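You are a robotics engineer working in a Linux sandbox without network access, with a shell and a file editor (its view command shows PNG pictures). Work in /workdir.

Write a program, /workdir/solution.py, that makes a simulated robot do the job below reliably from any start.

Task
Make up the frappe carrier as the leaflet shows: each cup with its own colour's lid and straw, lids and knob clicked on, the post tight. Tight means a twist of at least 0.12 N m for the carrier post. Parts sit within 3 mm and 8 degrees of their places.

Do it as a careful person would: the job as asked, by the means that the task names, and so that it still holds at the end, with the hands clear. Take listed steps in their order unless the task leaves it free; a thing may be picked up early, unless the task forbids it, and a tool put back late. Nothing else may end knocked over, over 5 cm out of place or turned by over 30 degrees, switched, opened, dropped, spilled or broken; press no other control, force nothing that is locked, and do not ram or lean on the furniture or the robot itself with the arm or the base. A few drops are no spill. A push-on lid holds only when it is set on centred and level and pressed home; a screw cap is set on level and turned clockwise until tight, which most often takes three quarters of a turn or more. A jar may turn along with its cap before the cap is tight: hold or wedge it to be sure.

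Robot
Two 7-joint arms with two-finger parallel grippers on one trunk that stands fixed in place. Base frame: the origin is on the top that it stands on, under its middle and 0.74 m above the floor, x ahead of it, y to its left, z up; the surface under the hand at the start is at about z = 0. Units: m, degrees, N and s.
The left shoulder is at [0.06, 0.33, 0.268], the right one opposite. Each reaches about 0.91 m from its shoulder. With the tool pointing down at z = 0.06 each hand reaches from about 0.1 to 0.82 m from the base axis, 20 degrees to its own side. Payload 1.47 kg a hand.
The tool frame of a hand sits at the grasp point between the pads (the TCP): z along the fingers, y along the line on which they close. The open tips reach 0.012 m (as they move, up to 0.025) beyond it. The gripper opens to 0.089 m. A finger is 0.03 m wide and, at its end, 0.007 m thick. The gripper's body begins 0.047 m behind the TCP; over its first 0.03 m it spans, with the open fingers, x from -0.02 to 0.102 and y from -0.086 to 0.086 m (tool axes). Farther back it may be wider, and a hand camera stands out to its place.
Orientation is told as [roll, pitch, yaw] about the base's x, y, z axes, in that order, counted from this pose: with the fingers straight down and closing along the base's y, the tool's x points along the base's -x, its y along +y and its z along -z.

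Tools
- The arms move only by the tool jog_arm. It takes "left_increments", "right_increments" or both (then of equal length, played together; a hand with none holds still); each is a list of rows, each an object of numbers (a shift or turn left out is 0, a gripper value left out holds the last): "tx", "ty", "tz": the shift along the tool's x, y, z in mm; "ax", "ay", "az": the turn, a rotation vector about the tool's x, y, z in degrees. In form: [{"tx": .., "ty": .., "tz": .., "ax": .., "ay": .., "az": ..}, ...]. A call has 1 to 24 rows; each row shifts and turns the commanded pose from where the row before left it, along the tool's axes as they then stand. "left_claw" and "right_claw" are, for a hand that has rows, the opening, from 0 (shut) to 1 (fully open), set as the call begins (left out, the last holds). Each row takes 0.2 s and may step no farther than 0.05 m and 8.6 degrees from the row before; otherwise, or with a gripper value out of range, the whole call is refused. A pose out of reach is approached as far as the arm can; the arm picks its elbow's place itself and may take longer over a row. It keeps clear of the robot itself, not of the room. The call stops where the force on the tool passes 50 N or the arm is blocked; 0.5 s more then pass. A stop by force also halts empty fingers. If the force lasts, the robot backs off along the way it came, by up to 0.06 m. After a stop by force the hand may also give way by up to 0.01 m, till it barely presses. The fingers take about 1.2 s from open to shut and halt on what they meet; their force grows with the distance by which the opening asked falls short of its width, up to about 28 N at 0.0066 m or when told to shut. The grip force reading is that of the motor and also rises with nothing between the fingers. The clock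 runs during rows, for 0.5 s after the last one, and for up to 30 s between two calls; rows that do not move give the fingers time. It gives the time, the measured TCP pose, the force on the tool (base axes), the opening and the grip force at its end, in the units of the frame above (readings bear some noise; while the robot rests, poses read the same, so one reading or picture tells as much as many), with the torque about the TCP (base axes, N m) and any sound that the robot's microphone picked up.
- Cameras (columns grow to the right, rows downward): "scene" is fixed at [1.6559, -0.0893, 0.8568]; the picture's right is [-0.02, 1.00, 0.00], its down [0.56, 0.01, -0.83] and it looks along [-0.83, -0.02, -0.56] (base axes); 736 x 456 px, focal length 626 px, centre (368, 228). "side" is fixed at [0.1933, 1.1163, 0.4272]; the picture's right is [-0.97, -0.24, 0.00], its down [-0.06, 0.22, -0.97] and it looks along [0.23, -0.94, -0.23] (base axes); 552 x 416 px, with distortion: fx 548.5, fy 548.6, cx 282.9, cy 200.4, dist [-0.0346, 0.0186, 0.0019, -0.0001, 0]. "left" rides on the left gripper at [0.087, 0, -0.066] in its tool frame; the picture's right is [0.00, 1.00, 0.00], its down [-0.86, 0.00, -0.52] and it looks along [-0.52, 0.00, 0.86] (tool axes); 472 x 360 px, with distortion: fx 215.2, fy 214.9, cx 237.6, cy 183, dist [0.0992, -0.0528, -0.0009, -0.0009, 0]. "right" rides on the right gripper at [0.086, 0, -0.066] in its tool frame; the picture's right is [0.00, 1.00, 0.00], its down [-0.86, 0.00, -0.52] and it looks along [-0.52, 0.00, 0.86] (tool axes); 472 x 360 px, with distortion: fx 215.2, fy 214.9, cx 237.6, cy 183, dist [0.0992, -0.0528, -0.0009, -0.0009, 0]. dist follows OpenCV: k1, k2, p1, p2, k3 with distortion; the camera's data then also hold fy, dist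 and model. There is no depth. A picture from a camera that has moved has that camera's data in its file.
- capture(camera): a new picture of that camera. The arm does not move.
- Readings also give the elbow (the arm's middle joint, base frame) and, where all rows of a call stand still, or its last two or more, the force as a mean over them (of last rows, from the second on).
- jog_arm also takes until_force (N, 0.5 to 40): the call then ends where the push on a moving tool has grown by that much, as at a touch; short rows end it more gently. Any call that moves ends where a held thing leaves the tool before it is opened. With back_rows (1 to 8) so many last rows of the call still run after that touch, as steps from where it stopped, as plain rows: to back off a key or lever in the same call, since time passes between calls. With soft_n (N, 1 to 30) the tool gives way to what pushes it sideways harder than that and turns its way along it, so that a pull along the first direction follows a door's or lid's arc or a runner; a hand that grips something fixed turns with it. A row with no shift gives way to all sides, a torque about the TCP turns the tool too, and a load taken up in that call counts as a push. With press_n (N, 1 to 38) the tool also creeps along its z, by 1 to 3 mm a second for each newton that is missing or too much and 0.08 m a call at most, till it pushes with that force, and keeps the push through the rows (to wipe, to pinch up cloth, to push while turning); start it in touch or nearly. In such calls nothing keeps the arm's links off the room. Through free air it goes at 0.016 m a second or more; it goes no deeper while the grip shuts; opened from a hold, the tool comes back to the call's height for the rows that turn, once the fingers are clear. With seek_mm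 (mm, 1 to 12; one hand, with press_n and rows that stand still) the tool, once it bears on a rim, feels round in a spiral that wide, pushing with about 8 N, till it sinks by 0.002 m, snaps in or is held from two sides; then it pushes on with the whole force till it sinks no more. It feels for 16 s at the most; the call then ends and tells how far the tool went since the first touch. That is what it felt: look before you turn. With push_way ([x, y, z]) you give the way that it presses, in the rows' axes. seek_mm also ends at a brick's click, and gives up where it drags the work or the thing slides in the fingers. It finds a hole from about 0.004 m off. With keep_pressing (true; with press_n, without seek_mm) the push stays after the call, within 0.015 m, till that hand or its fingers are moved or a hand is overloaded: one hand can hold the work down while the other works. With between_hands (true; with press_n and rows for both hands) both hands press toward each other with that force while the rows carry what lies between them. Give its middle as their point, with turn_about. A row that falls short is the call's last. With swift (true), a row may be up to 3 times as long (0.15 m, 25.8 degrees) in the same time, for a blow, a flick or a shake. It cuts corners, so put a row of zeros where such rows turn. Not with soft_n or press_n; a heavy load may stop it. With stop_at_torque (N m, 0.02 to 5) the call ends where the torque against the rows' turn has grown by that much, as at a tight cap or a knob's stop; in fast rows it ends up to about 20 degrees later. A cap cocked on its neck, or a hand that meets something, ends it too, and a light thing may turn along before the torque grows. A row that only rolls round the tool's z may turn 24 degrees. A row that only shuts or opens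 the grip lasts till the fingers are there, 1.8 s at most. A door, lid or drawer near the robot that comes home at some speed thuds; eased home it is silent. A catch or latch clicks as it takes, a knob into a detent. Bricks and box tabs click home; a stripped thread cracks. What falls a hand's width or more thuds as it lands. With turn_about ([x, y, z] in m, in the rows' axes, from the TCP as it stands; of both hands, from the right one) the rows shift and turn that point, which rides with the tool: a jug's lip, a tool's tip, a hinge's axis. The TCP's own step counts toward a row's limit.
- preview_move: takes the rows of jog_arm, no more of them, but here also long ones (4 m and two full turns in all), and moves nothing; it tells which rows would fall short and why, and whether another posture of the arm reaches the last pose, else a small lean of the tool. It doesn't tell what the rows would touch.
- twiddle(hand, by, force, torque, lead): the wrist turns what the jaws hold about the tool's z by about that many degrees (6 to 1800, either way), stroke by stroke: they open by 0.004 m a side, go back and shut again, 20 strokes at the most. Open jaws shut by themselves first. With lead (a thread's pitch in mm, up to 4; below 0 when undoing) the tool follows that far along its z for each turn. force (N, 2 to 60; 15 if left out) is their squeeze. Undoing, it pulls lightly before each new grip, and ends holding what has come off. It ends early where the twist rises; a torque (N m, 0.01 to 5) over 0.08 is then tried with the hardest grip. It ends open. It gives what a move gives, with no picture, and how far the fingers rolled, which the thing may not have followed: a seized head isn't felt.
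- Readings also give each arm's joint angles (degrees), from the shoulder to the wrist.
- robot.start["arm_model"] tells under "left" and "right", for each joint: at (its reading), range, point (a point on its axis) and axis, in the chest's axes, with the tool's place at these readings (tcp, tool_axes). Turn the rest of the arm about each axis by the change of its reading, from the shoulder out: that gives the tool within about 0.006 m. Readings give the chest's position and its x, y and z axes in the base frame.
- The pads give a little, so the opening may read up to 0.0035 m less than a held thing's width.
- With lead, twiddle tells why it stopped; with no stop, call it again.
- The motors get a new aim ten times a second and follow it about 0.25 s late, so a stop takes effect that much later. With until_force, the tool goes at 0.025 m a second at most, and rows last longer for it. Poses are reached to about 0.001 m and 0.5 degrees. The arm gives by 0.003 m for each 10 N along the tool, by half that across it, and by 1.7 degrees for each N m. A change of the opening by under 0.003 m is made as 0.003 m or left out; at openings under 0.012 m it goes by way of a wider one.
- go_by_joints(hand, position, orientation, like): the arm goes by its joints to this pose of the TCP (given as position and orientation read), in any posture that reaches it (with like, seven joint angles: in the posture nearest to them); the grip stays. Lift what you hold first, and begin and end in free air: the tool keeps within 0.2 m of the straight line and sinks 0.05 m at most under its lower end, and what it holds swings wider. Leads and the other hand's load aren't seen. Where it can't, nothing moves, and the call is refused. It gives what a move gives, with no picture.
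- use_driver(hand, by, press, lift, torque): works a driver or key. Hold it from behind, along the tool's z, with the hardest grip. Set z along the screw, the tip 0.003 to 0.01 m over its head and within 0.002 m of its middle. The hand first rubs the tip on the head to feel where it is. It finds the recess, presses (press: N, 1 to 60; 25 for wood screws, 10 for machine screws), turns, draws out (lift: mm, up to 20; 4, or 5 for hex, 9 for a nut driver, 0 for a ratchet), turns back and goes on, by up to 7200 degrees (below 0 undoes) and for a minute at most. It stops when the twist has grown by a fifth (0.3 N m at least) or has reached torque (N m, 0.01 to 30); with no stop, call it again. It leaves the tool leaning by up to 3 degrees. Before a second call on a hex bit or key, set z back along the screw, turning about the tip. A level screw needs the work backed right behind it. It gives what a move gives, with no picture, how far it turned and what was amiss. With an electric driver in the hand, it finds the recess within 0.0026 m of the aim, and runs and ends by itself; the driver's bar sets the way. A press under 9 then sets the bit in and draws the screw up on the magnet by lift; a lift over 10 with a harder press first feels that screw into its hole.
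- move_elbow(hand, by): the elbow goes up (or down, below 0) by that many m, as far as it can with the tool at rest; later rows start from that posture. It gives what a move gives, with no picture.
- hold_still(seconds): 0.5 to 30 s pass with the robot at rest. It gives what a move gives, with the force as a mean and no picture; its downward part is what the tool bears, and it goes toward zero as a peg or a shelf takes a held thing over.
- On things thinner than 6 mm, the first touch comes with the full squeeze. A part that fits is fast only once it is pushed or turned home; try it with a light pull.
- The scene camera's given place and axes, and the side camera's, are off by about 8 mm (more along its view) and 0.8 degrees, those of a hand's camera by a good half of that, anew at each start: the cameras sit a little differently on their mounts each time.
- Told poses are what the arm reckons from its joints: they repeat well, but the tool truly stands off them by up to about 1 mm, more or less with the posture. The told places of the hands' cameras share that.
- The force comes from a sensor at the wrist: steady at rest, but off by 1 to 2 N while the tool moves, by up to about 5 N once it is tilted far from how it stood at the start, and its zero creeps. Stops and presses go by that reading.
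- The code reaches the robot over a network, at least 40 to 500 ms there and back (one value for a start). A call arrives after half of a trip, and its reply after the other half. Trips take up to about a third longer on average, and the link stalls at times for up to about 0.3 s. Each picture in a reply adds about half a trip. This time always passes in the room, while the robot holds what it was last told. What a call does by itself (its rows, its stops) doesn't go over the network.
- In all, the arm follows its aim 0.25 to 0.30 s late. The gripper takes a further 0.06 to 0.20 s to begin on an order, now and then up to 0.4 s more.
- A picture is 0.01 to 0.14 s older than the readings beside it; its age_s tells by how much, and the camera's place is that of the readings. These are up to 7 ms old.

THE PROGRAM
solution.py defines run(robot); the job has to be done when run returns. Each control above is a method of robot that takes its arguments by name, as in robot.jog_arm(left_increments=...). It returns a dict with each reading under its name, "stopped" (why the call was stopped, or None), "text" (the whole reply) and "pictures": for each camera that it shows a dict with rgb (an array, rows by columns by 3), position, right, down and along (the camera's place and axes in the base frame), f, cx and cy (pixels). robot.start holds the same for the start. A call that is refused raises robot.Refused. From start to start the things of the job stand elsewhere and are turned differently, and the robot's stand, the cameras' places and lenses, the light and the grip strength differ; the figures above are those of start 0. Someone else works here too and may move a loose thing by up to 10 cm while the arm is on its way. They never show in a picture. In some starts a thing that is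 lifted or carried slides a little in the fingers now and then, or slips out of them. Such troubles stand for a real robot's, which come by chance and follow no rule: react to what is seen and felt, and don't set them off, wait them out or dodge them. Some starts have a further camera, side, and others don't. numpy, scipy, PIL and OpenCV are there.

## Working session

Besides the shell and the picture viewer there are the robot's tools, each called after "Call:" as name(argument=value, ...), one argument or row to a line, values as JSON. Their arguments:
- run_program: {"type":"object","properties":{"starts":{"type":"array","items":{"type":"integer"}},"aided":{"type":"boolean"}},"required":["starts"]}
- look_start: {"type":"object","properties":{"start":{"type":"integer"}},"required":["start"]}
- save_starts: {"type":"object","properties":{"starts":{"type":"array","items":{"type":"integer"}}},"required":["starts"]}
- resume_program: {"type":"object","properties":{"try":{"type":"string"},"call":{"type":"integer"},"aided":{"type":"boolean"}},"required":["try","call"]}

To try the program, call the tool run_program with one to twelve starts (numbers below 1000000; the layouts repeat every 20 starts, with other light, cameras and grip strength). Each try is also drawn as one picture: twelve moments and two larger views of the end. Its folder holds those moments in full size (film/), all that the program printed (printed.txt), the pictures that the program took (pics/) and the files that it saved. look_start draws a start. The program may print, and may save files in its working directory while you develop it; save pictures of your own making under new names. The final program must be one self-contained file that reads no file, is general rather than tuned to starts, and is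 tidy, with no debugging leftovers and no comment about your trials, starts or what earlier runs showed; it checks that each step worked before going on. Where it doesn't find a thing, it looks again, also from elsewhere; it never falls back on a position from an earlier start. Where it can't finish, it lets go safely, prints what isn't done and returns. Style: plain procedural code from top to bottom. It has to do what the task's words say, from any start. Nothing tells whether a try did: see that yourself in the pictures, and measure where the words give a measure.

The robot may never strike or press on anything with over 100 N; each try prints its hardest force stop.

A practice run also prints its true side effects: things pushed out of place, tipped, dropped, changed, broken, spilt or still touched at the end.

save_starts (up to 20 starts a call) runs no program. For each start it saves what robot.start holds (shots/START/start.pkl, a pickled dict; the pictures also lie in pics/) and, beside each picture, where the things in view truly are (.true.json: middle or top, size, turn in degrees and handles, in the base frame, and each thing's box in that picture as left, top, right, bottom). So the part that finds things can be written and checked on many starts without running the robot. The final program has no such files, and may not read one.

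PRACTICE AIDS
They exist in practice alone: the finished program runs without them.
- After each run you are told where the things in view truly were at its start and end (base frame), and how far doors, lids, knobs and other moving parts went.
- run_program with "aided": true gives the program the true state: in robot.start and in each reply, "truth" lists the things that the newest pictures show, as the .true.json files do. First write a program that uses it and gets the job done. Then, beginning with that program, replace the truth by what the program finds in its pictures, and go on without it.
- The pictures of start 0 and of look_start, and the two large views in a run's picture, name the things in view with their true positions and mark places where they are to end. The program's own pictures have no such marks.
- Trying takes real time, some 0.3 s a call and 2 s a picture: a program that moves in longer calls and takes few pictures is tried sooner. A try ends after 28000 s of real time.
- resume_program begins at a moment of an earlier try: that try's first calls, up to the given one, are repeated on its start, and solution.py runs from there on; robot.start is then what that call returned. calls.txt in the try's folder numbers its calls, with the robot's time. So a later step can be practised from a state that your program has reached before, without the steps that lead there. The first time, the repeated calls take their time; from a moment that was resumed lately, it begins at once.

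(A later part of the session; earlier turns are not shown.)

View /workdir/tmp/z.png

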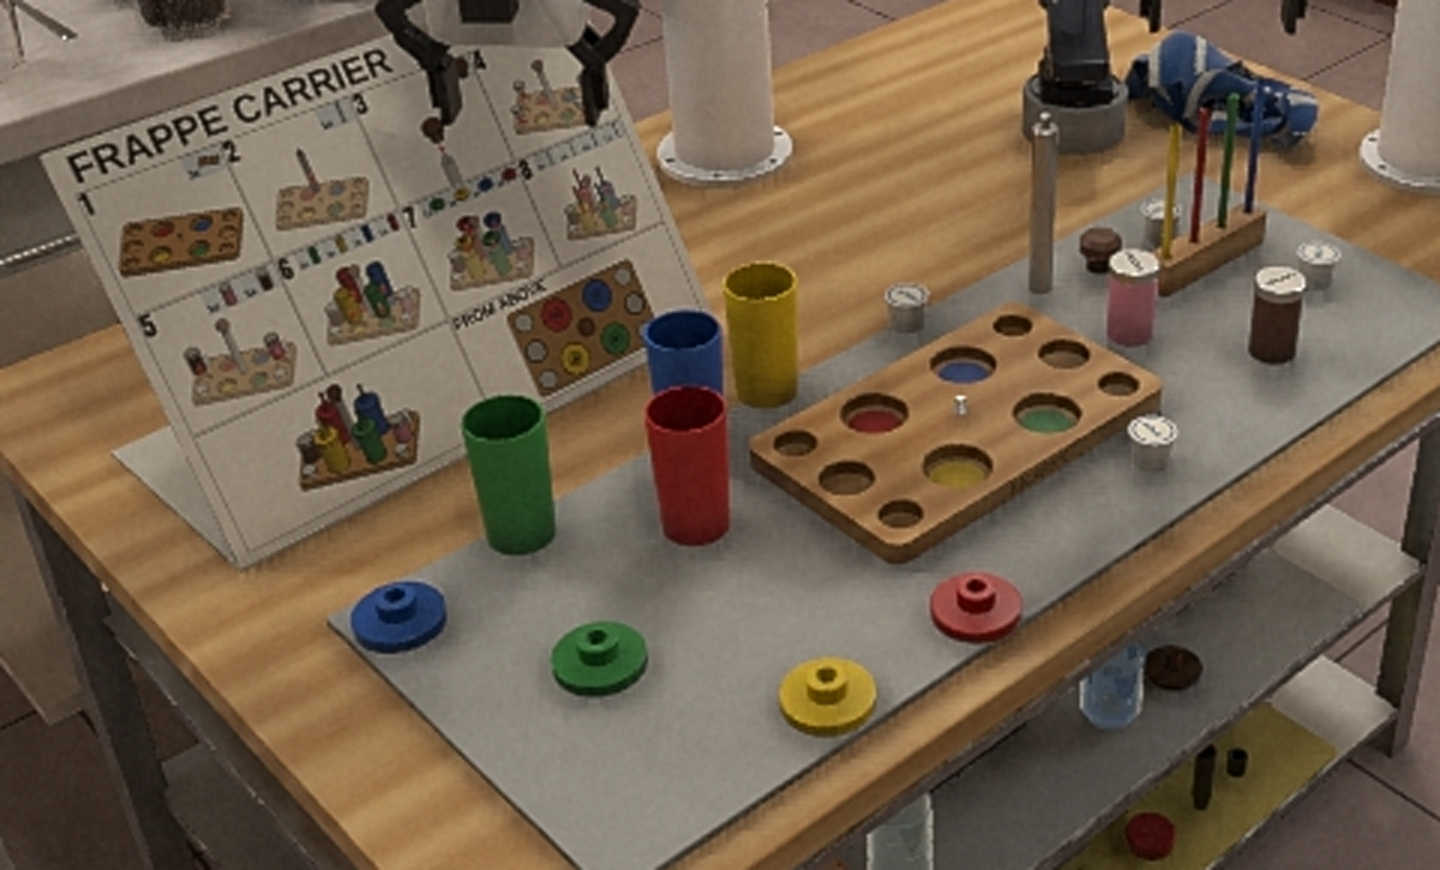

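View /workdir/tmp/scenes0.png

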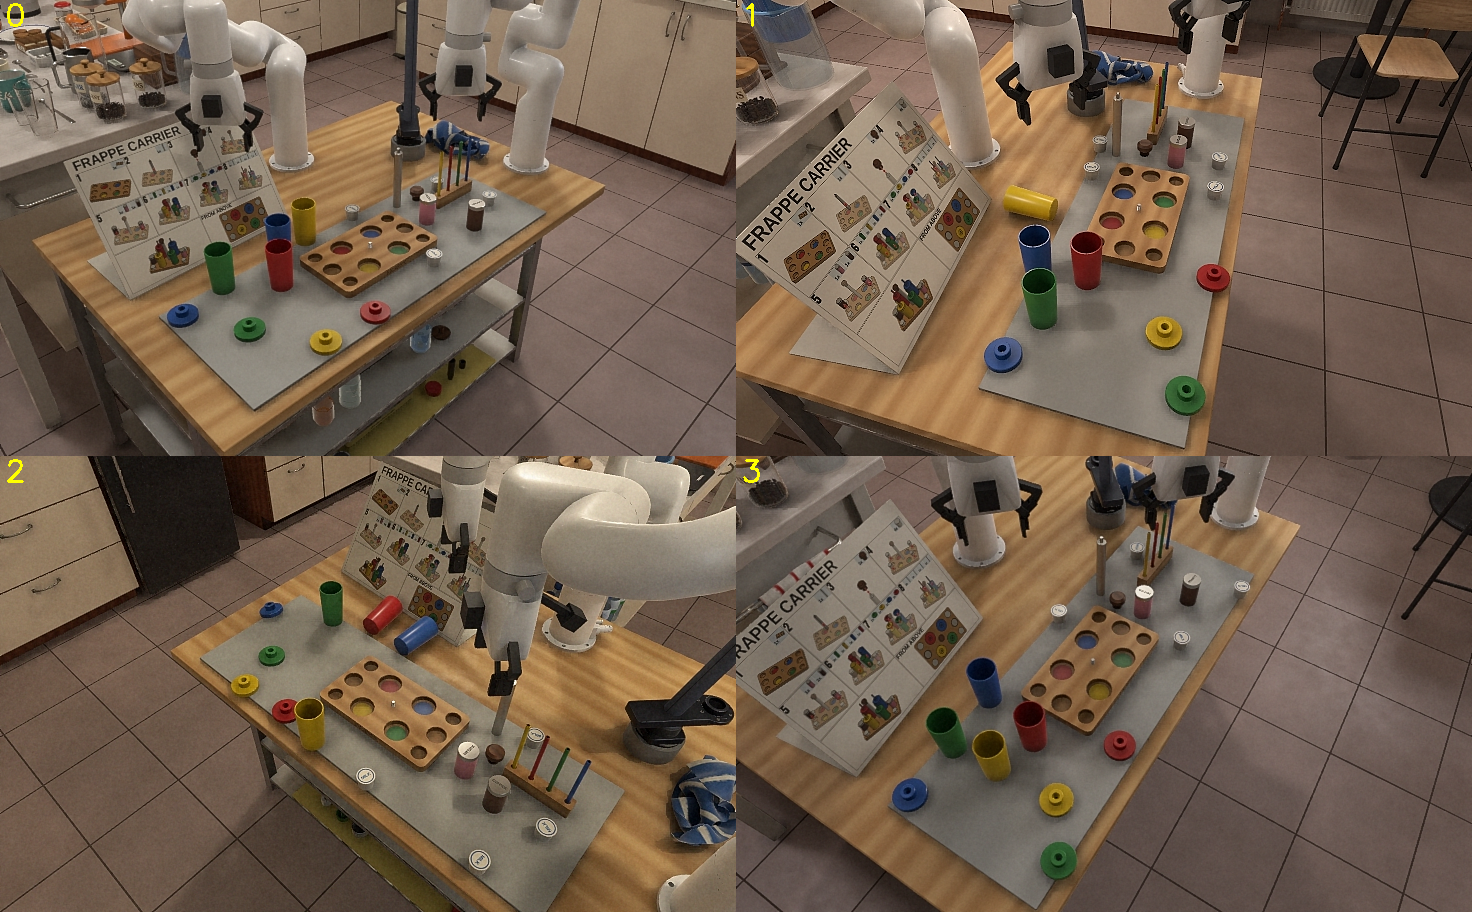

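View /workdir/tmp/scenes4.png

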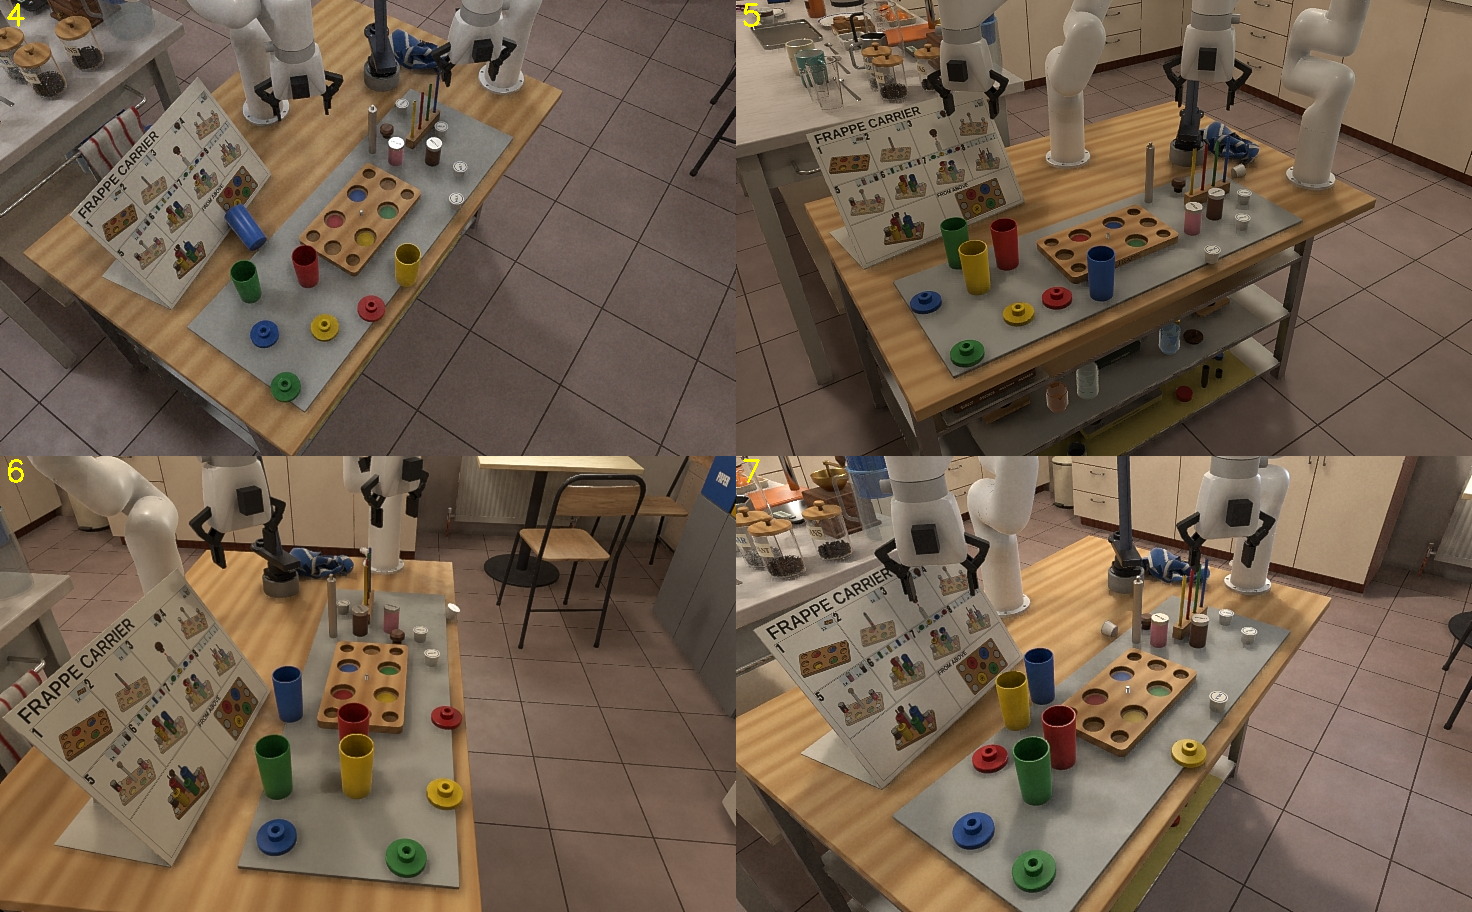

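View /workdir/tmp/scenes8.png

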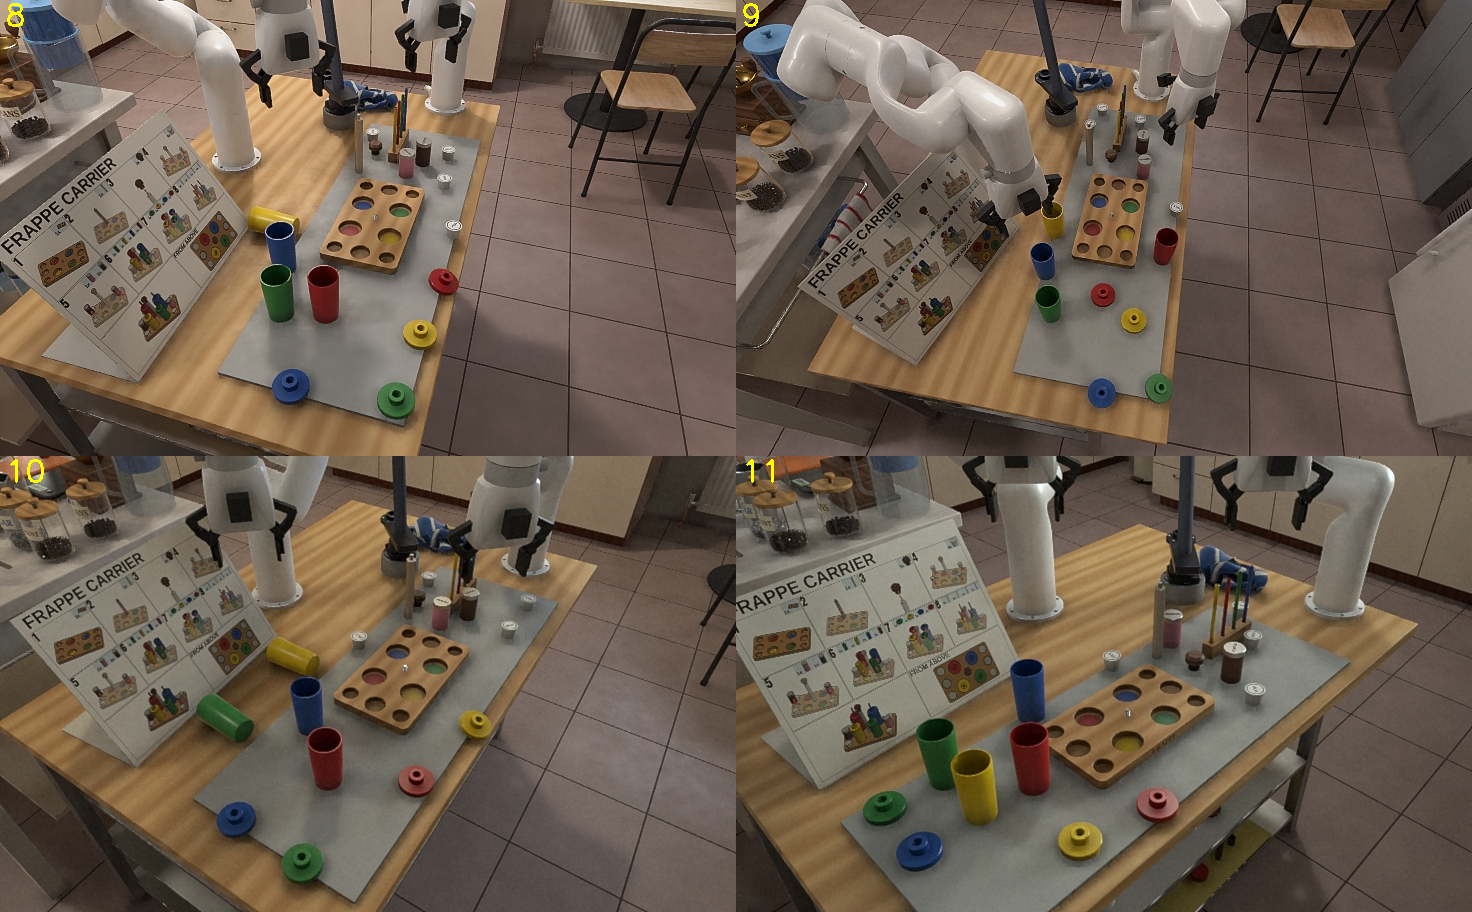

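View /workdir/tmp/scenes12.png

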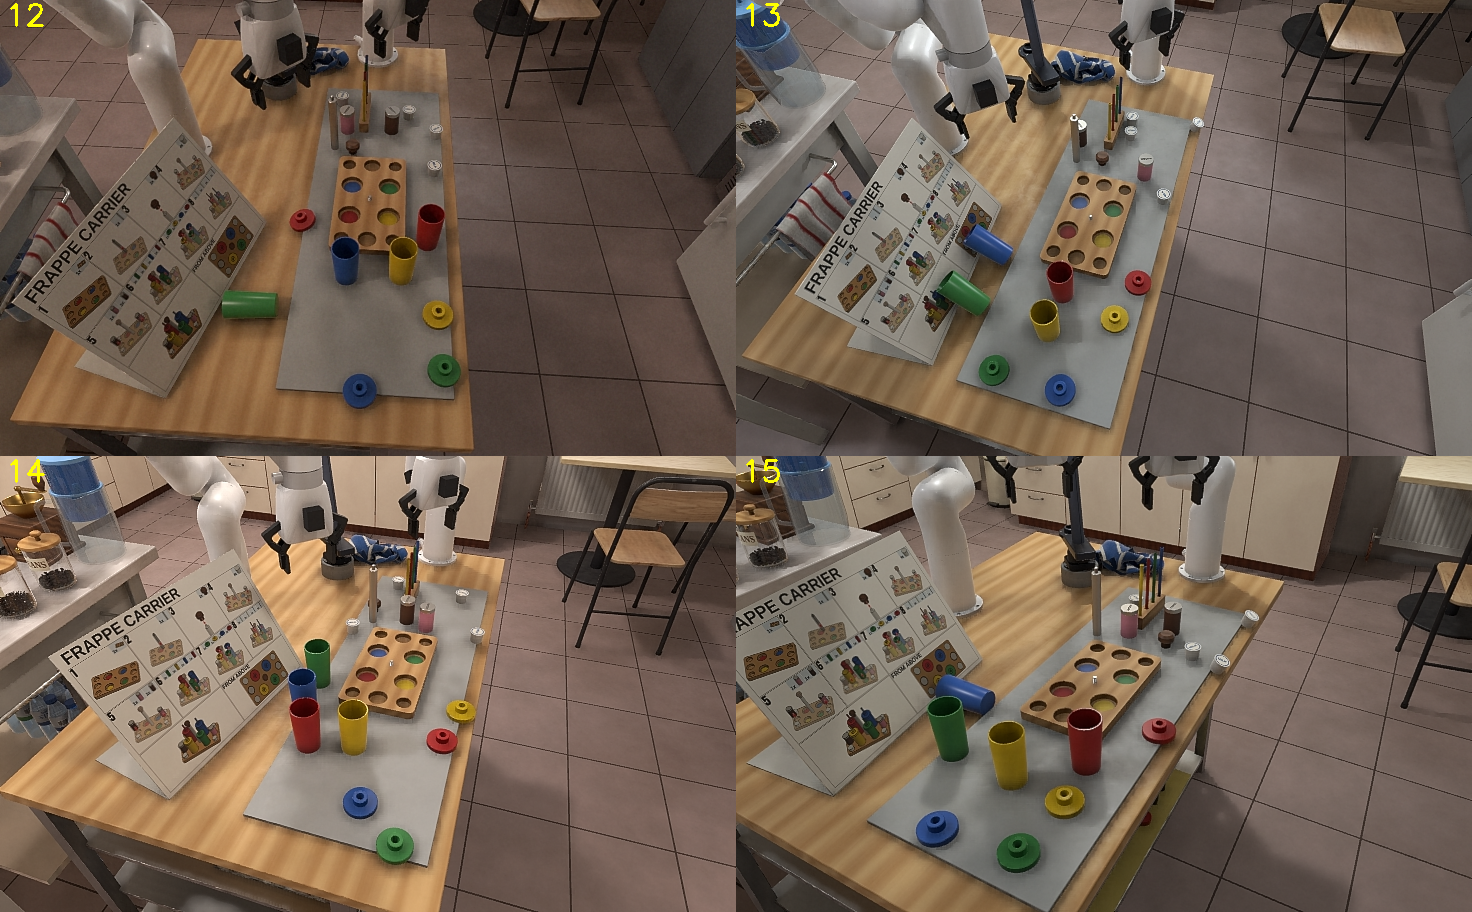

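View /workdir/tmp/scenes16.png

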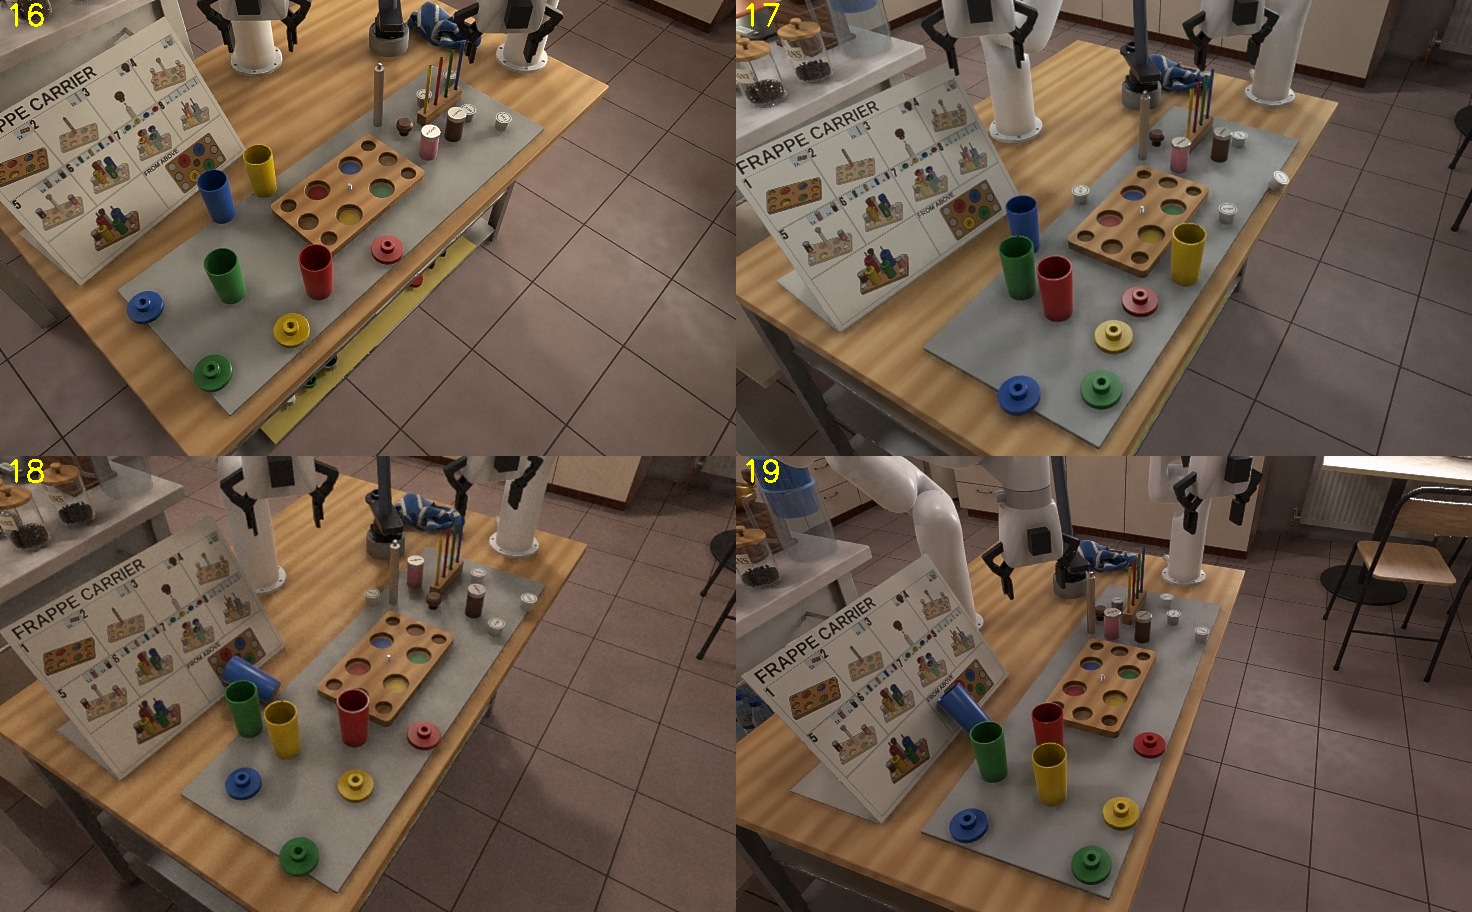

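```bash
cd /workdir; python3 -c "
import json,glob,pickle
for s in range(20):
    d=pickle.load(open(f'shots/{s}/start.pkl','rb'))
    seen={}
    for f in sorted(glob.glob(f'shots/{s}/pics/*.true.json')):
        for t in json.load(open(f))['things']:
            seen[(t['name'],tuple(t.get('centre',t.get('top',[]))))]=t
    print('==',s,d['left_position'],d['right_position'],d['chest position'], d['chest axes'][0], d['pictures']['scene']['position'])
    print('   ', '; '.join(f\"{k[0]} {k[1]} y{t['yaw']} t{t['tilt']}\" for k,t in sorted(seen.items()) if t['tilt']!=0 or 'post' in k[0] or not any(w in k[0] for w in ['cup','straw','tin','pot','knob'])))
"
```

```text
== 0 [0.383, 0.0802, 0.2946] [0.4907, -0.3998, 0.2714] [0.0001, -0.0, 0.2681] [1.0, 0.0002, 0.0] [ 1.6559 -0.0893  0.8568]
    carrier post (0.301, -0.039, 0.089) y135.0 t0
== 1 [0.3891, 0.0469, 0.3349] [0.3866, -0.2548, 0.2822] [0.0001, -0.0, 0.268] [1.0, 0.0002, 0.0] [ 1.0634 -0.5419  0.7368]
    carrier post (0.23, -0.039, 0.089) y135.0 t0; yellow frappe cup (0.315, -0.288, 0.026) y130.0 t88
== 2 [0.3846, 0.0694, 0.3146] [0.3887, -0.2519, 0.2942] [-0.0, -0.0001, 0.2681] [1.0, 0.0002, 0.0] [0.587  0.5918 0.8461]
    blue frappe cup (0.435, -0.318, 0.025) y131.0 t88; carrier post (0.301, -0.039, 0.089) y135.0 t0; red frappe cup (0.508, -0.397, 0.025) y-40.0 t89
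== 3 [0.3902, 0.0316, 0.3025] [0.3657, -0.283, 0.3051] [-0.0001, -0.0, 0.2681] [1.0, 0.0002, 0.0] [ 1.0932 -0.2806  0.9019]
    carrier post (0.265, -0.074, 0.089) y135.0 t0
== 4 [0.3759, 0.1101, 0.3312] [0.3946, -0.2416, 0.3159] [-0.0002, -0.0001, 0.268] [1.0, 0.0002, 0.0] [ 1.3007 -0.2637  1.2075]
    blue frappe cup (0.465, -0.406, 0.033) y-61.0 t78; carrier post (0.265, -0.074, 0.089) y135.0 t0
== 5 [0.3886, 0.0448, 0.328] [0.4332, -0.4365, 0.2918] [-0.0001, 0.0, 0.268] [1.0, 0.0002, 0.0] [1.6035 0.0769 0.8076]
    carrier post (0.265, -0.074, 0.089) y135.0 t0; milk portion pot (0.08, 0.141, 0.015) y42.0 t83
== 6 [0.3865, 0.0677, 0.3038] [0.3749, -0.2719, 0.3074] [-0.0002, -0.0, 0.2679] [1.0, 0.0002, 0.0] [ 1.1586 -0.6392  0.6587]
    carrier post (0.301, -0.039, 0.089) y135.0 t0; milk portion pot (0.409, 0.26, 0.018) y163.0 t23
== 7 [0.4573, 0.0725, 0.2631] [0.4724, -0.4099, 0.2609] [0.0001, 0.0003, 0.2679] [1.0, 0.0002, 0.0] [ 1.2747 -0.2778  0.628 ]
    carrier post (0.301, -0.039, 0.089) y135.0 t0; milk portion pot (0.248, -0.09, 0.015) y-44.0 t83
== 8 [0.3907, 0.0304, 0.3249] [0.4067, -0.2783, 0.3278] [-0.0001, -0.0001, 0.2679] [1.0, 0.0002, 0.0] [ 1.2242 -0.5554  0.7495]
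    carrier post (0.265, -0.074, 0.089) y135.0 t0; yellow frappe cup (0.38, -0.34, 0.026) y141.0 t88
== 9 [0.4552, 0.0845, 0.2586] [0.4775, -0.3516, 0.2734] [0.0001, 0.0001, 0.2679] [1.0, 0.0002, 0.0] [ 0.9548 -0.5021  0.956 ]
    carrier post (0.23, -0.039, 0.089) y135.0 t0
== 10 [0.4997, 0.0201, 0.2791] [0.3876, -0.3674, 0.294] [-0.0002, -0.0002, 0.2681] [1.0, 0.0002, 0.0] [ 1.1943 -0.3282  0.7165]
    carrier post (0.23, -0.039, 0.089) y135.0 t0; green frappe cup (0.491, -0.457, 0.026) y137.0 t88; yellow frappe cup (0.341, -0.317, 0.026) y136.0 t88
== 11 [0.3861, 0.0648, 0.3313] [0.359, -0.2916, 0.3374] [0.0, 0.0003, 0.2678] [1.0, 0.0002, 0.0] [ 1.2798 -0.1565  0.678 ]
    carrier post (0.265, -0.074, 0.089) y135.0 t0
== 12 [0.3836, 0.0784, 0.2977] [0.403, -0.2274, 0.3345] [-0.0, 0.0001, 0.268] [1.0, 0.0002, 0.0] [ 1.0483 -0.5977  0.8761]
    carrier post (0.301, -0.039, 0.089) y135.0 t0; green frappe cup (0.554, -0.458, 0.026) y-38.0 t88
== 13 [0.379, 0.0994, 0.339] [0.3829, -0.2597, 0.3079] [0.0002, -0.0001, 0.2681] [1.0, 0.0002, 0.0] [ 1.0729 -0.3773  0.9188]
    blue frappe cup (0.474, -0.348, 0.047) y-68.0 t55; carrier post (0.301, -0.039, 0.089) y135.0 t0; green frappe cup (0.566, -0.436, 0.05) y126.0 t49; milk portion pot (0.35, 0.321, 0.018) y-63.0 t21
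== 14 [0.3866, 0.06, 0.2767] [0.3967, -0.239, 0.2697] [0.0001, -0.0002, 0.2679] [1.0, 0.0002, 0.0] [ 1.2152 -0.5336  0.6963]
    carrier post (0.301, -0.039, 0.089) y135.0 t0
== 15 [0.3815, 0.0883, 0.3237] [0.3591, -0.1567, 0.3532] [0.0001, 0.0001, 0.2677] [1.0, 0.0, 0.0] [ 1.3441 -0.3386  0.6495]
    blue frappe cup (0.471, -0.344, 0.025) y137.0 t88; carrier post (0.301, -0.039, 0.089) y135.0 t0; milk portion pot (0.359, 0.31, 0.018) y14.0 t22; milk portion pot (0.508, 0.16, 0.018) y61.0 t23
== 16 [0.4357, 0.155, 0.2915] [0.4405, -0.2395, 0.3209] [-0.0, -0.0001, 0.268] [1.0, 0.0002, 0.0] [ 1.2212 -0.0982  0.8777]
    carrier post (0.301, -0.039, 0.089) y135.0 t0
== 17 [0.3902, 0.034, 0.2813] [0.4125, -0.3828, 0.3355] [-0.0, -0.0002, 0.268] [1.0, 0.0002, 0.0] [ 1.2934 -0.4091  0.7278]
    carrier post (0.265, -0.074, 0.089) y135.0 t0; milk portion pot (0.433, 0.165, 0.018) y12.0 t23
== 18 [0.3827, 0.0838, 0.3186] [0.4309, -0.2708, 0.3593] [-0.0001, 0.0001, 0.2679] [1.0, 0.0002, 0.0] [ 1.2143 -0.3128  0.7916]
    blue frappe cup (0.438, -0.374, 0.038) y150.0 t72; carrier post (0.23, -0.039, 0.089) y135.0 t0
== 19 [0.4828, 0.0898, 0.3586] [0.4068, -0.2224, 0.2628] [0.0, 0.0001, 0.268] [1.0, 0.0002, 0.0] [ 1.1971 -0.4474  0.6927]
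    blue frappe cup (0.446, -0.39, 0.052) y84.0 t42; carrier post (0.23, -0.039, 0.089) y135.0 t0
```

Call:
look_start(
  start=13,
)

```text
clock: 0.0
left_position: [0.379, 0.0994, 0.339]
left_orientation: [0.0, 0.0, 0.0]
left_contact_force: [0.0, 0.0, 0.0]
left_ft_torque: [0.0, 0.0, 0.0]
left_finger_gap: 0.0888
left_gripper_force: 0.0
left_joint angles: [50.0, -16.9, -12.0, 115.6, -3.5, 80.9, -140.9]
left_elbow: [0.0451, 0.365, 0.563]
right_position: [0.3829, -0.2597, 0.3079]
right_orientation: [0.0, 0.0, 0.0]
right_contact_force: [0.0, 0.0, 0.0]
right_ft_torque: [0.0, 0.0, 0.0]
right_finger_gap: 0.0888
right_gripper_force: 0.1
right_joint angles: [62.4, -38.8, -36.8, 129.9, -22.2, 83.5, -145.2]
right_elbow: [0.0179, -0.4778, 0.5231]
chest position: [0.0002, -0.0001, 0.2681]
chest axes: [[1.0, 0.0002, 0.0], [-0.0002, 1.0, 0.0], [0.0, 0.0, 1.0]]
pictures: runs/002_start13/pics/000_scene.png, runs/002_start13/pics/000_right.png, runs/002_start13/pics/000_left.png, runs/002_start13/pics/000_side.png
```

```bash
cd /workdir; python3 -c "
import cv2, numpy as np
im=cv2.imread('shots/7/pics/000_scene.png')
cv2.imwrite('tmp/z.png',cv2.resize(im[80:340,0:300],None,fx=4.5,fy=4.5,interpolation=cv2.INTER_CUBIC))
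"; cat shots/13/pics/000_scene.true.json; echo; cat shots/7/pics/000_right.true.json
```

```text
{"time_s": 0.0, "things": [{"name": "red frappe cup", "centre": [0.645, -0.246, 0.058], "size": [0.055, 0.055, 0.1], "yaw": 135.0, "tilt": 0, "foot_top_z": [0.008, 0.108], "box": [310, 261, 338, 304]}, {"name": "red drinking straw", "centre": [0.271, 0.09, 0.085], "size": [0.008, 0.008, 0.15], "yaw": 135.0, "tilt": 0, "foot_top_z": [0.01, 0.16], "box": [375, 94, 379, 131]}, {"name": "blue frappe cup", "centre": [0.474, -0.348, 0.047], "size": [0.055, 0.055, 0.1], "yaw": -68.0, "tilt": 55, "foot_top_z": [-0.013, 0.107], "box": [227, 224, 277, 265]}, {"name": "blue drinking straw", "centre": [0.22, 0.141, 0.085], "size": [0.008, 0.008, 0.15], "yaw": 135.0, "tilt": 0, "foot_top_z": [0.01, 0.16], "box": [382, 77, 387, 114]}, {"name": "yellow frappe cup", "centre": [0.71, -0.311, 0.058], "size": [0.055, 0.055, 0.1], "yaw": 135.0, "tilt": 0, "foot_top_z": [0.008, 0.108], "box": [294, 299, 324, 342]}, {"name": "yellow drinking straw", "centre": [0.296, 0.064, 0.085], "size": [0.008, 0.008, 0.15], "yaw": 135.0, "tilt": 0, "foot_top_z": [0.01, 0.16], "box": [372, 103, 376, 140]}, {"name": "green frappe cup", "centre": [0.566, -0.436, 0.05], "size": [0.055, 0.055, 0.1], "yaw": 126.0, "tilt": 49, "foot_top_z": [-0.005, 0.105], "box": [201, 270, 254, 316]}, {"name": "green drinking straw", "centre": [0.245, 0.115, 0.085], "size": [0.008, 0.008, 0.15], "yaw": 135.0, "tilt": 0, "foot_top_z": [0.01, 0.16], "box": [379, 85, 383, 123]}, {"name": "milk portion pot", "centre": [0.529, 0.092, 0.022], "size": [0.035, 0.035, 0.028], "yaw": -179.0, "tilt": 0, "foot_top_z": [0.008, 0.036], "box": [421, 189, 435, 205]}, {"name": "milk portion pot", "centre": [0.296, 0.134, 0.022], "size": [0.035, 0.035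, 0.028], "yaw": -116.0, "tilt": 0, "foot_top_z": [0.008, 0.036], "box": [389, 126, 401, 141]}, {"name": "milk portion pot", "centre": [0.35, 0.321, 0.018], "size": [0.035, 0.035, 0.028], "yaw": -63.0, "tilt": 21, "foot_top_z": [-0.003, 0.039], "box": [453, 117, 468, 132]}, {"name": "milk portion pot", "centre": [0.246, 0.168, 0.022], "size": [0.035, 0.035, 0.028], "yaw": 125.0, "tilt": 0, "foot_top_z": [0.008, 0.036], "box": [390, 112, 403, 126]}, {"name": "coffee tin", "centre": [0.246, 0.0, 0.042], "size": [0.039, 0.039, 0.068], "yaw": 4.0, "tilt": 0, "foot_top_z": [0.008, 0.076], "box": [342, 120, 351, 148]}, {"name": "sugar tin", "centre": [0.437, 0.093, 0.042], "size": [0.039, 0.039, 0.068], "yaw": -114.0, "tilt": 0, "foot_top_z": [0.008, 0.076], "box": [401, 153, 418, 182]}, {"name": "carrier post", "centre": [0.301, -0.039, 0.089], "size": [0.02, 0.02, 0.162], "yaw": 135.0, "tilt": 0, "foot_top_z": [0.008, 0.17], "box": [334, 114, 344, 163]}, {"name": "carrying knob", "centre": [0.343, 0.018, 0.025], "size": [0.036, 0.036, 0.033], "yaw": -129.0, "tilt": 0, "foot_top_z": [0.008, 0.041], "box": [360, 151, 373, 166]}]}
{"time_s": 0.0, "things": [{"name": "red frappe cup", "centre": [0.645, -0.246, 0.058], "size": [0.055, 0.055, 0.1], "yaw": 135.0, "tilt": 0, "foot_top_z": [0.008, 0.108], "box": [309, 206, 367, 264]}, {"name": "red drinking straw", "centre": [0.271, 0.09, 0.085], "size": [0.008, 0.008, 0.15], "yaw": 135.0, "tilt": 0, "foot_top_z": [0.01, 0.16]}, {"name": "blue frappe cup", "centre": [0.467, -0.265, 0.058], "size": [0.055, 0.055, 0.1], "yaw": 29.0, "tilt": 0, "foot_top_z": [0.008, 0.108], "box": [317, 99, 404, 168]}, {"name": "blue drinking straw", "centre": [0.22, 0.141, 0.085], "size": [0.008, 0.008, 0.15], "yaw": 135.0, "tilt": 0, "foot_top_z": [0.01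, 0.16]}, {"name": "yellow frappe cup", "centre": [0.534, -0.317, 0.058], "size": [0.055, 0.055, 0.1], "yaw": -36.0, "tilt": 0, "foot_top_z": [0.008, 0.108], "box": [277, 147, 334, 214]}, {"name": "yellow drinking straw", "centre": [0.296, 0.064, 0.085], "size": [0.008, 0.008, 0.15], "yaw": 135.0, "tilt": 0, "foot_top_z": [0.01, 0.16]}, {"name": "green frappe cup", "centre": [0.712, -0.293, 0.058], "size": [0.055, 0.055, 0.1], "yaw": -51.0, "tilt": 0, "foot_top_z": [0.008, 0.108], "box": [279, 232, 321, 298]}, {"name": "green drinking straw", "centre": [0.245, 0.115, 0.085], "size": [0.008, 0.008, 0.15], "yaw": 135.0, "tilt": 0, "foot_top_z": [0.01, 0.16]}, {"name": "milk portion pot", "centre": [0.248, -0.09, 0.015], "size": [0.035, 0.035, 0.028], "yaw": -44.0, "tilt": 83, "foot_top_z": [-0.01, 0.041]}, {"name": "milk portion pot", "centre": [0.346, 0.211, 0.022], "size": [0.035, 0.035, 0.028], "yaw": -79.0, "tilt": 0, "foot_top_z": [0.008, 0.036]}, {"name": "milk portion pot", "centre": [0.56, 0.061, 0.022], "size": [0.035, 0.035, 0.028], "yaw": -46.0, "tilt": 0, "foot_top_z": [0.008, 0.036]}, {"name": "milk portion pot", "centre": [0.257, 0.191, 0.022], "size": [0.035, 0.035, 0.028], "yaw": -118.0, "tilt": 0, "foot_top_z": [0.008, 0.036]}, {"name": "coffee tin", "centre": [0.336, 0.096, 0.042], "size": [0.039, 0.039, 0.068], "yaw": -113.0, "tilt": 0, "foot_top_z": [0.008, 0.076]}, {"name": "sugar tin", "centre": [0.317, 0.009, 0.042], "size": [0.039, 0.039, 0.068], "yaw": -150.0, "tilt": 0, "foot_top_z": [0.008, 0.076]}, {"name": "carrier post", "centre": [0.301, -0.039, 0.089], "size": [0.02, 0.02, 0.162], "yaw": 135.0, "tilt": 0, "foot_top_z": [0.008, 0.17]}, {"name": "carrying knob", "centre": [0.245, -0.002, 0.025], "size": [0.036, 0.036, 0.033], "yaw": -135.0, "tilt":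 0, "foot_top_z": [0.008, 0.041]}]}
```

View /workdir/tmp/z.png

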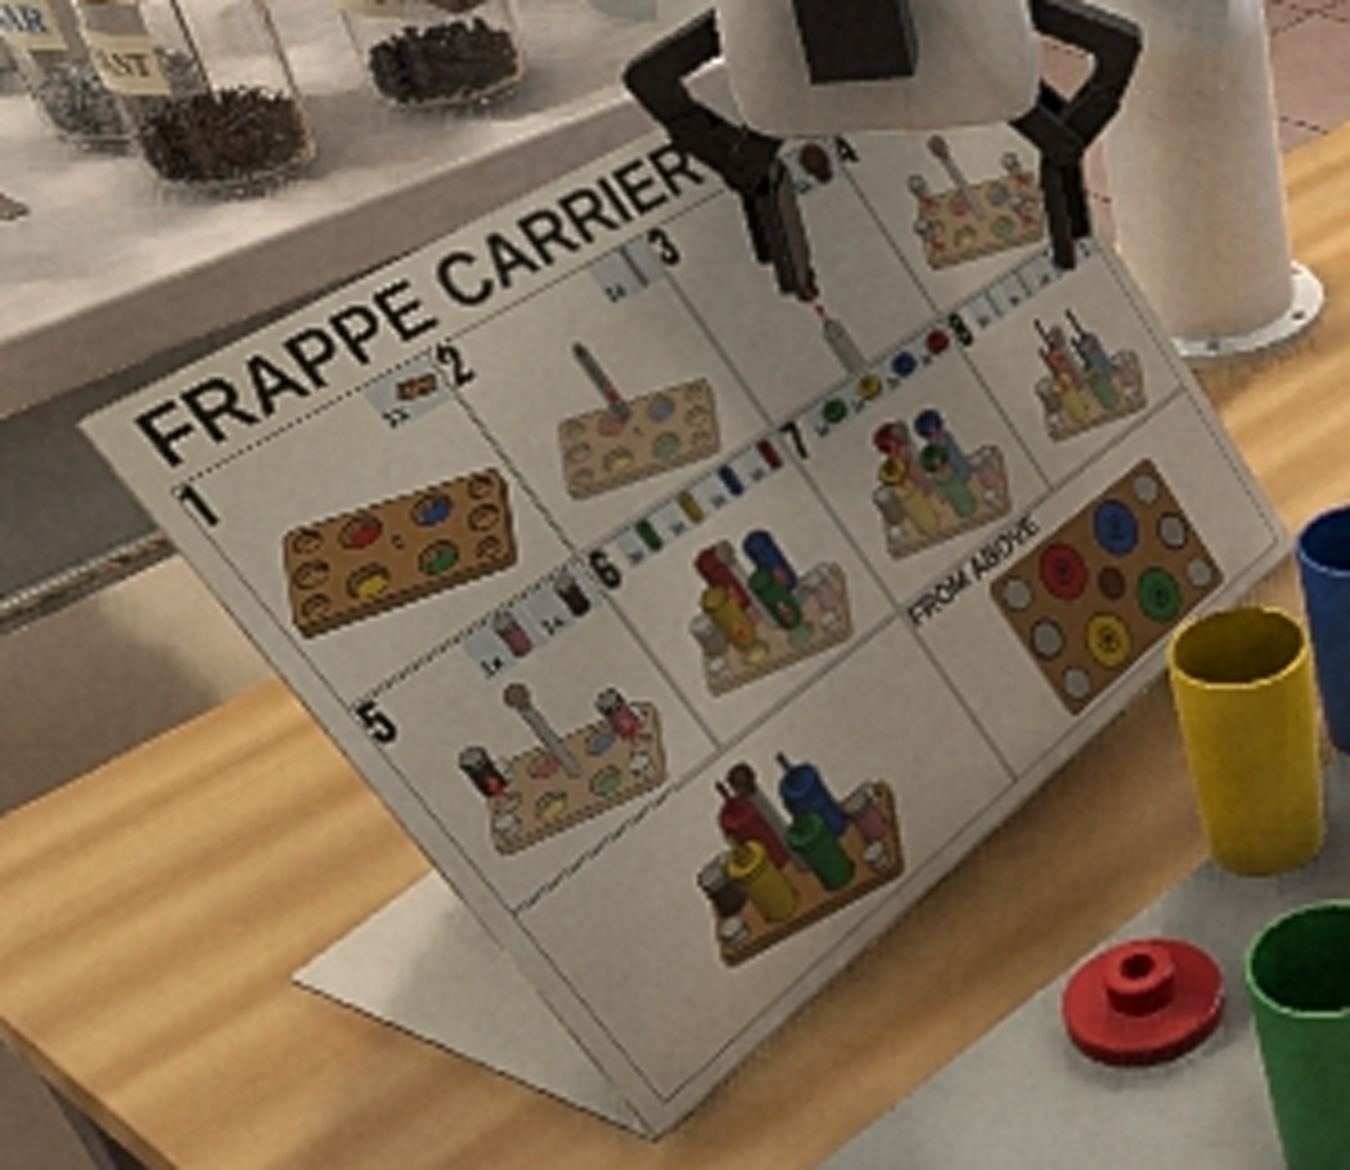

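View /workdir/runs/002_start13/pics/000_right.png

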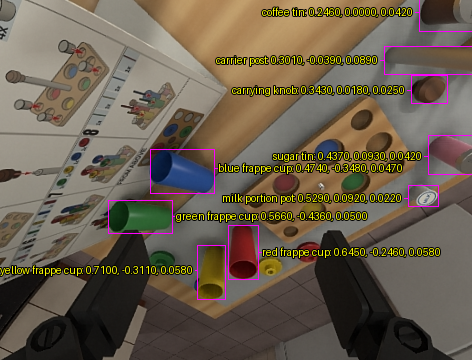

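```bash
cd /workdir; python3 -c "
import json,glob,pickle
import collections
P=collections.defaultdict(list)
for s in range(20):
    seen={}
    for f in sorted(glob.glob(f'shots/{s}/pics/*.true.json')):
        for t in json.load(open(f))['things']:
            seen[(t['name'],tuple(t.get('centre',t.get('top',[]))))]=t
    print(s,len(seen), [ (k[0].split()[0],k[1][:2]) for k in seen if 'straw' in k[0]])
import matplotlib
"
```

```text
0 16 [('red', (0.271, 0.09)), ('blue', (0.22, 0.141)), ('yellow', (0.296, 0.064)), ('green', (0.245, 0.115))]
1 16 [('red', (0.2, 0.09)), ('blue', (0.149, 0.141)), ('yellow', (0.226, 0.064)), ('green', (0.175, 0.115))]
2 16 [('red', (0.271, 0.09)), ('blue', (0.22, 0.141)), ('yellow', (0.296, 0.064)), ('green', (0.245, 0.115))]
3 16 [('red', (0.235, 0.054)), ('blue', (0.185, 0.105)), ('yellow', (0.261, 0.029)), ('green', (0.21, 0.08))]
4 16 [('red', (0.235, 0.054)), ('blue', (0.185, 0.105)), ('yellow', (0.261, 0.029)), ('green', (0.21, 0.08))]
5 16 [('red', (0.235, 0.054)), ('blue', (0.185, 0.105)), ('yellow', (0.261, 0.029)), ('green', (0.21, 0.08))]
6 16 [('red', (0.271, 0.09)), ('blue', (0.22, 0.141)), ('yellow', (0.296, 0.064)), ('green', (0.245, 0.115))]
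7 16 [('red', (0.271, 0.09)), ('blue', (0.22, 0.141)), ('yellow', (0.296, 0.064)), ('green', (0.245, 0.115))]
8 16 [('red', (0.235, 0.054)), ('blue', (0.185, 0.105)), ('yellow', (0.261, 0.029)), ('green', (0.21, 0.08))]
9 16 [('red', (0.2, 0.09)), ('blue', (0.149, 0.141)), ('yellow', (0.226, 0.064)), ('green', (0.175, 0.115))]
10 16 [('red', (0.2, 0.09)), ('blue', (0.149, 0.141)), ('yellow', (0.226, 0.064)), ('green', (0.175, 0.115))]
11 16 [('red', (0.235, 0.054)), ('blue', (0.185, 0.105)), ('yellow', (0.261, 0.029)), ('green', (0.21, 0.08))]
12 16 [('red', (0.271, 0.09)), ('blue', (0.22, 0.141)), ('yellow', (0.296, 0.064)), ('green', (0.245, 0.115))]
13 16 [('red', (0.271, 0.09)), ('blue', (0.22, 0.141)), ('yellow', (0.296, 0.064)), ('green', (0.245, 0.115))]
14 16 [('red', (0.271, 0.09)), ('blue', (0.22, 0.141)), ('yellow', (0.296, 0.064)), ('green', (0.245, 0.115))]
15 16 [('red', (0.271, 0.09)), ('blue', (0.22, 0.141)), ('yellow', (0.296, 0.064)), ('green', (0.245, 0.115))]
16 16 [('red', (0.271, 0.09)), ('blue', (0.22, 0.141)), ('yellow', (0.296, 0.064)), ('green', (0.245, 0.115))]
17 16 [('red', (0.235, 0.054)), ('blue', (0.185, 0.105)), ('yellow', (0.261, 0.029)), ('green', (0.21, 0.08))]
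18 16 [('red', (0.2, 0.09)), ('blue', (0.149, 0.141)), ('yellow', (0.226, 0.064)), ('green', (0.175, 0.115))]
19 16 [('red', (0.2, 0.09)), ('blue', (0.149, 0.141)), ('yellow', (0.226, 0.064)), ('green', (0.175, 0.115))]Traceback (most recent call last):
  File "<string>", line 11, in <module>
    import matplotlib
ModuleNotFoundError: No module named 'matplotlib'
```

```bash
cd /workdir; cat > base0.py <<'EOF'
import time, pickle, os, sys
import numpy as np, cv2
from scipy.spatial.transform import Rotation as Rot
R0 = np.diag([-1.0, 1.0, -1.0])
S = {}
def rpy(r, p, y):
    return Rot.from_euler('xyz', [r, p, y], degrees=True).as_matrix() @ R0
def pose(h):
    r = S['last']
    return np.array(r[h + '_position'], float), rpy(*r[h + '_orientation'])
def rows_to(p0, Ra, p1, Rb, step=0.045, turn=8.0):
    rv = Rot.from_matrix(Ra.T @ Rb).as_rotvec(degrees=True)
    n = max(1, int(np.ceil(max(np.linalg.norm(p1 - p0) / step, np.linalg.norm(rv) / turn))))
    out = []
    for i in range(n):
        Ri = Ra @ Rot.from_rotvec(rv * i / n, degrees=True).as_matrix()
        t = Ri.T @ (p1 - p0) / n * 1000
        out.append(dict(zip(['tx', 'ty', 'tz', 'ax', 'ay', 'az'], map(float, list(t) + list(rv / n)))))
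    return out
def move(h, p, R, claw=None, step=0.045, **kw):
    p0, Ra = pose(h)
    rows = rows_to(p0, Ra, np.array(p, float), R, step)
    while rows:
        a = {h + '_increments': rows[:24]}
        if claw is not None: a[h + '_claw'] = claw
        t = time.time()
        r = S['robot'].jog_arm(**a, **kw)
        S['last'] = r
        rows = rows[24:]
        print('move', h, np.round(p, 4), r[h + '_position'], r[h + '_orientation'], r['stopped'], r['clock'], list(r['pictures']), round(time.time() - t, 1), r[h+'_joint angles'], r[h+'_contact_force'])
    return r
def snap(h):
    t = time.time()
    r = S['robot'].capture(camera=h)
    S.setdefault('log', []).append((h, r))
    print('snap', h, len(S['log'])-1, round(time.time() - t, 1), r.get('clock'))
    return r
EOF
cat base0.py > solution.py; cat >> solution.py <<'EOF'
def run(robot):
    S['robot'] = robot; S['last'] = robot.start
    print(os.getcwd(), os.path.exists('/workdir/base0.py'), os.cpu_count(), [m for m in dir(robot) if not m.startswith('_')])
    r = move('left', [0.3, 0.25, 0.3], rpy(0, 0, 0))
    print(r['text'])
    r = snap('left'); print(r['text']); print(r.keys())
    for yaw in (0, 45, 90, -45):
        for (p, pit) in (([0.5,-0.1,0.25], 0), ([0.5,-0.1,0.25], 20)):
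            move('right', p, rpy(0, pit, yaw)); snap('right')
    move('right', [0.5,-0.06,0.14], rpy(0, 0, 45)); snap('right')
    move('right', [0.5,-0.06,0.10], rpy(0, 0, 45)); snap('right')
    move('right', [0.55,-0.1,0.25], rpy(0, 0, 45))
    move('right', [0.72,-0.3,0.25], rpy(0, 0, 0)); snap('right')
    move('right', [0.78,-0.3,0.2], rpy(0, 0, 0)); snap('right')
    move('right', [0.8,-0.3,0.1], rpy(0, 0, 0)); snap('right')
    move('right', [0.8,-0.3,0.25], rpy(0, 0, 0))
    move('right', [0.55,-0.35,0.3], rpy(0, 0, -45)); snap('right')
    move('right', [0.55,-0.35,0.3], rpy(0, 0, -90)); snap('right')
    move('right', [0.55,-0.35,0.3], rpy(0, -20, -110)); snap('right')
    for yaw in (0, -45, -90, -135):
        move('left', [0.3,0.03,0.25], rpy(0, 0, yaw)); snap('left')
    move('left', [0.3,-0.04,0.2], rpy(0, 0, -90)); snap('left')
    pickle.dump(S['log'], open('log.pkl', 'wb'))
EOF
```

```text
(no output)
```

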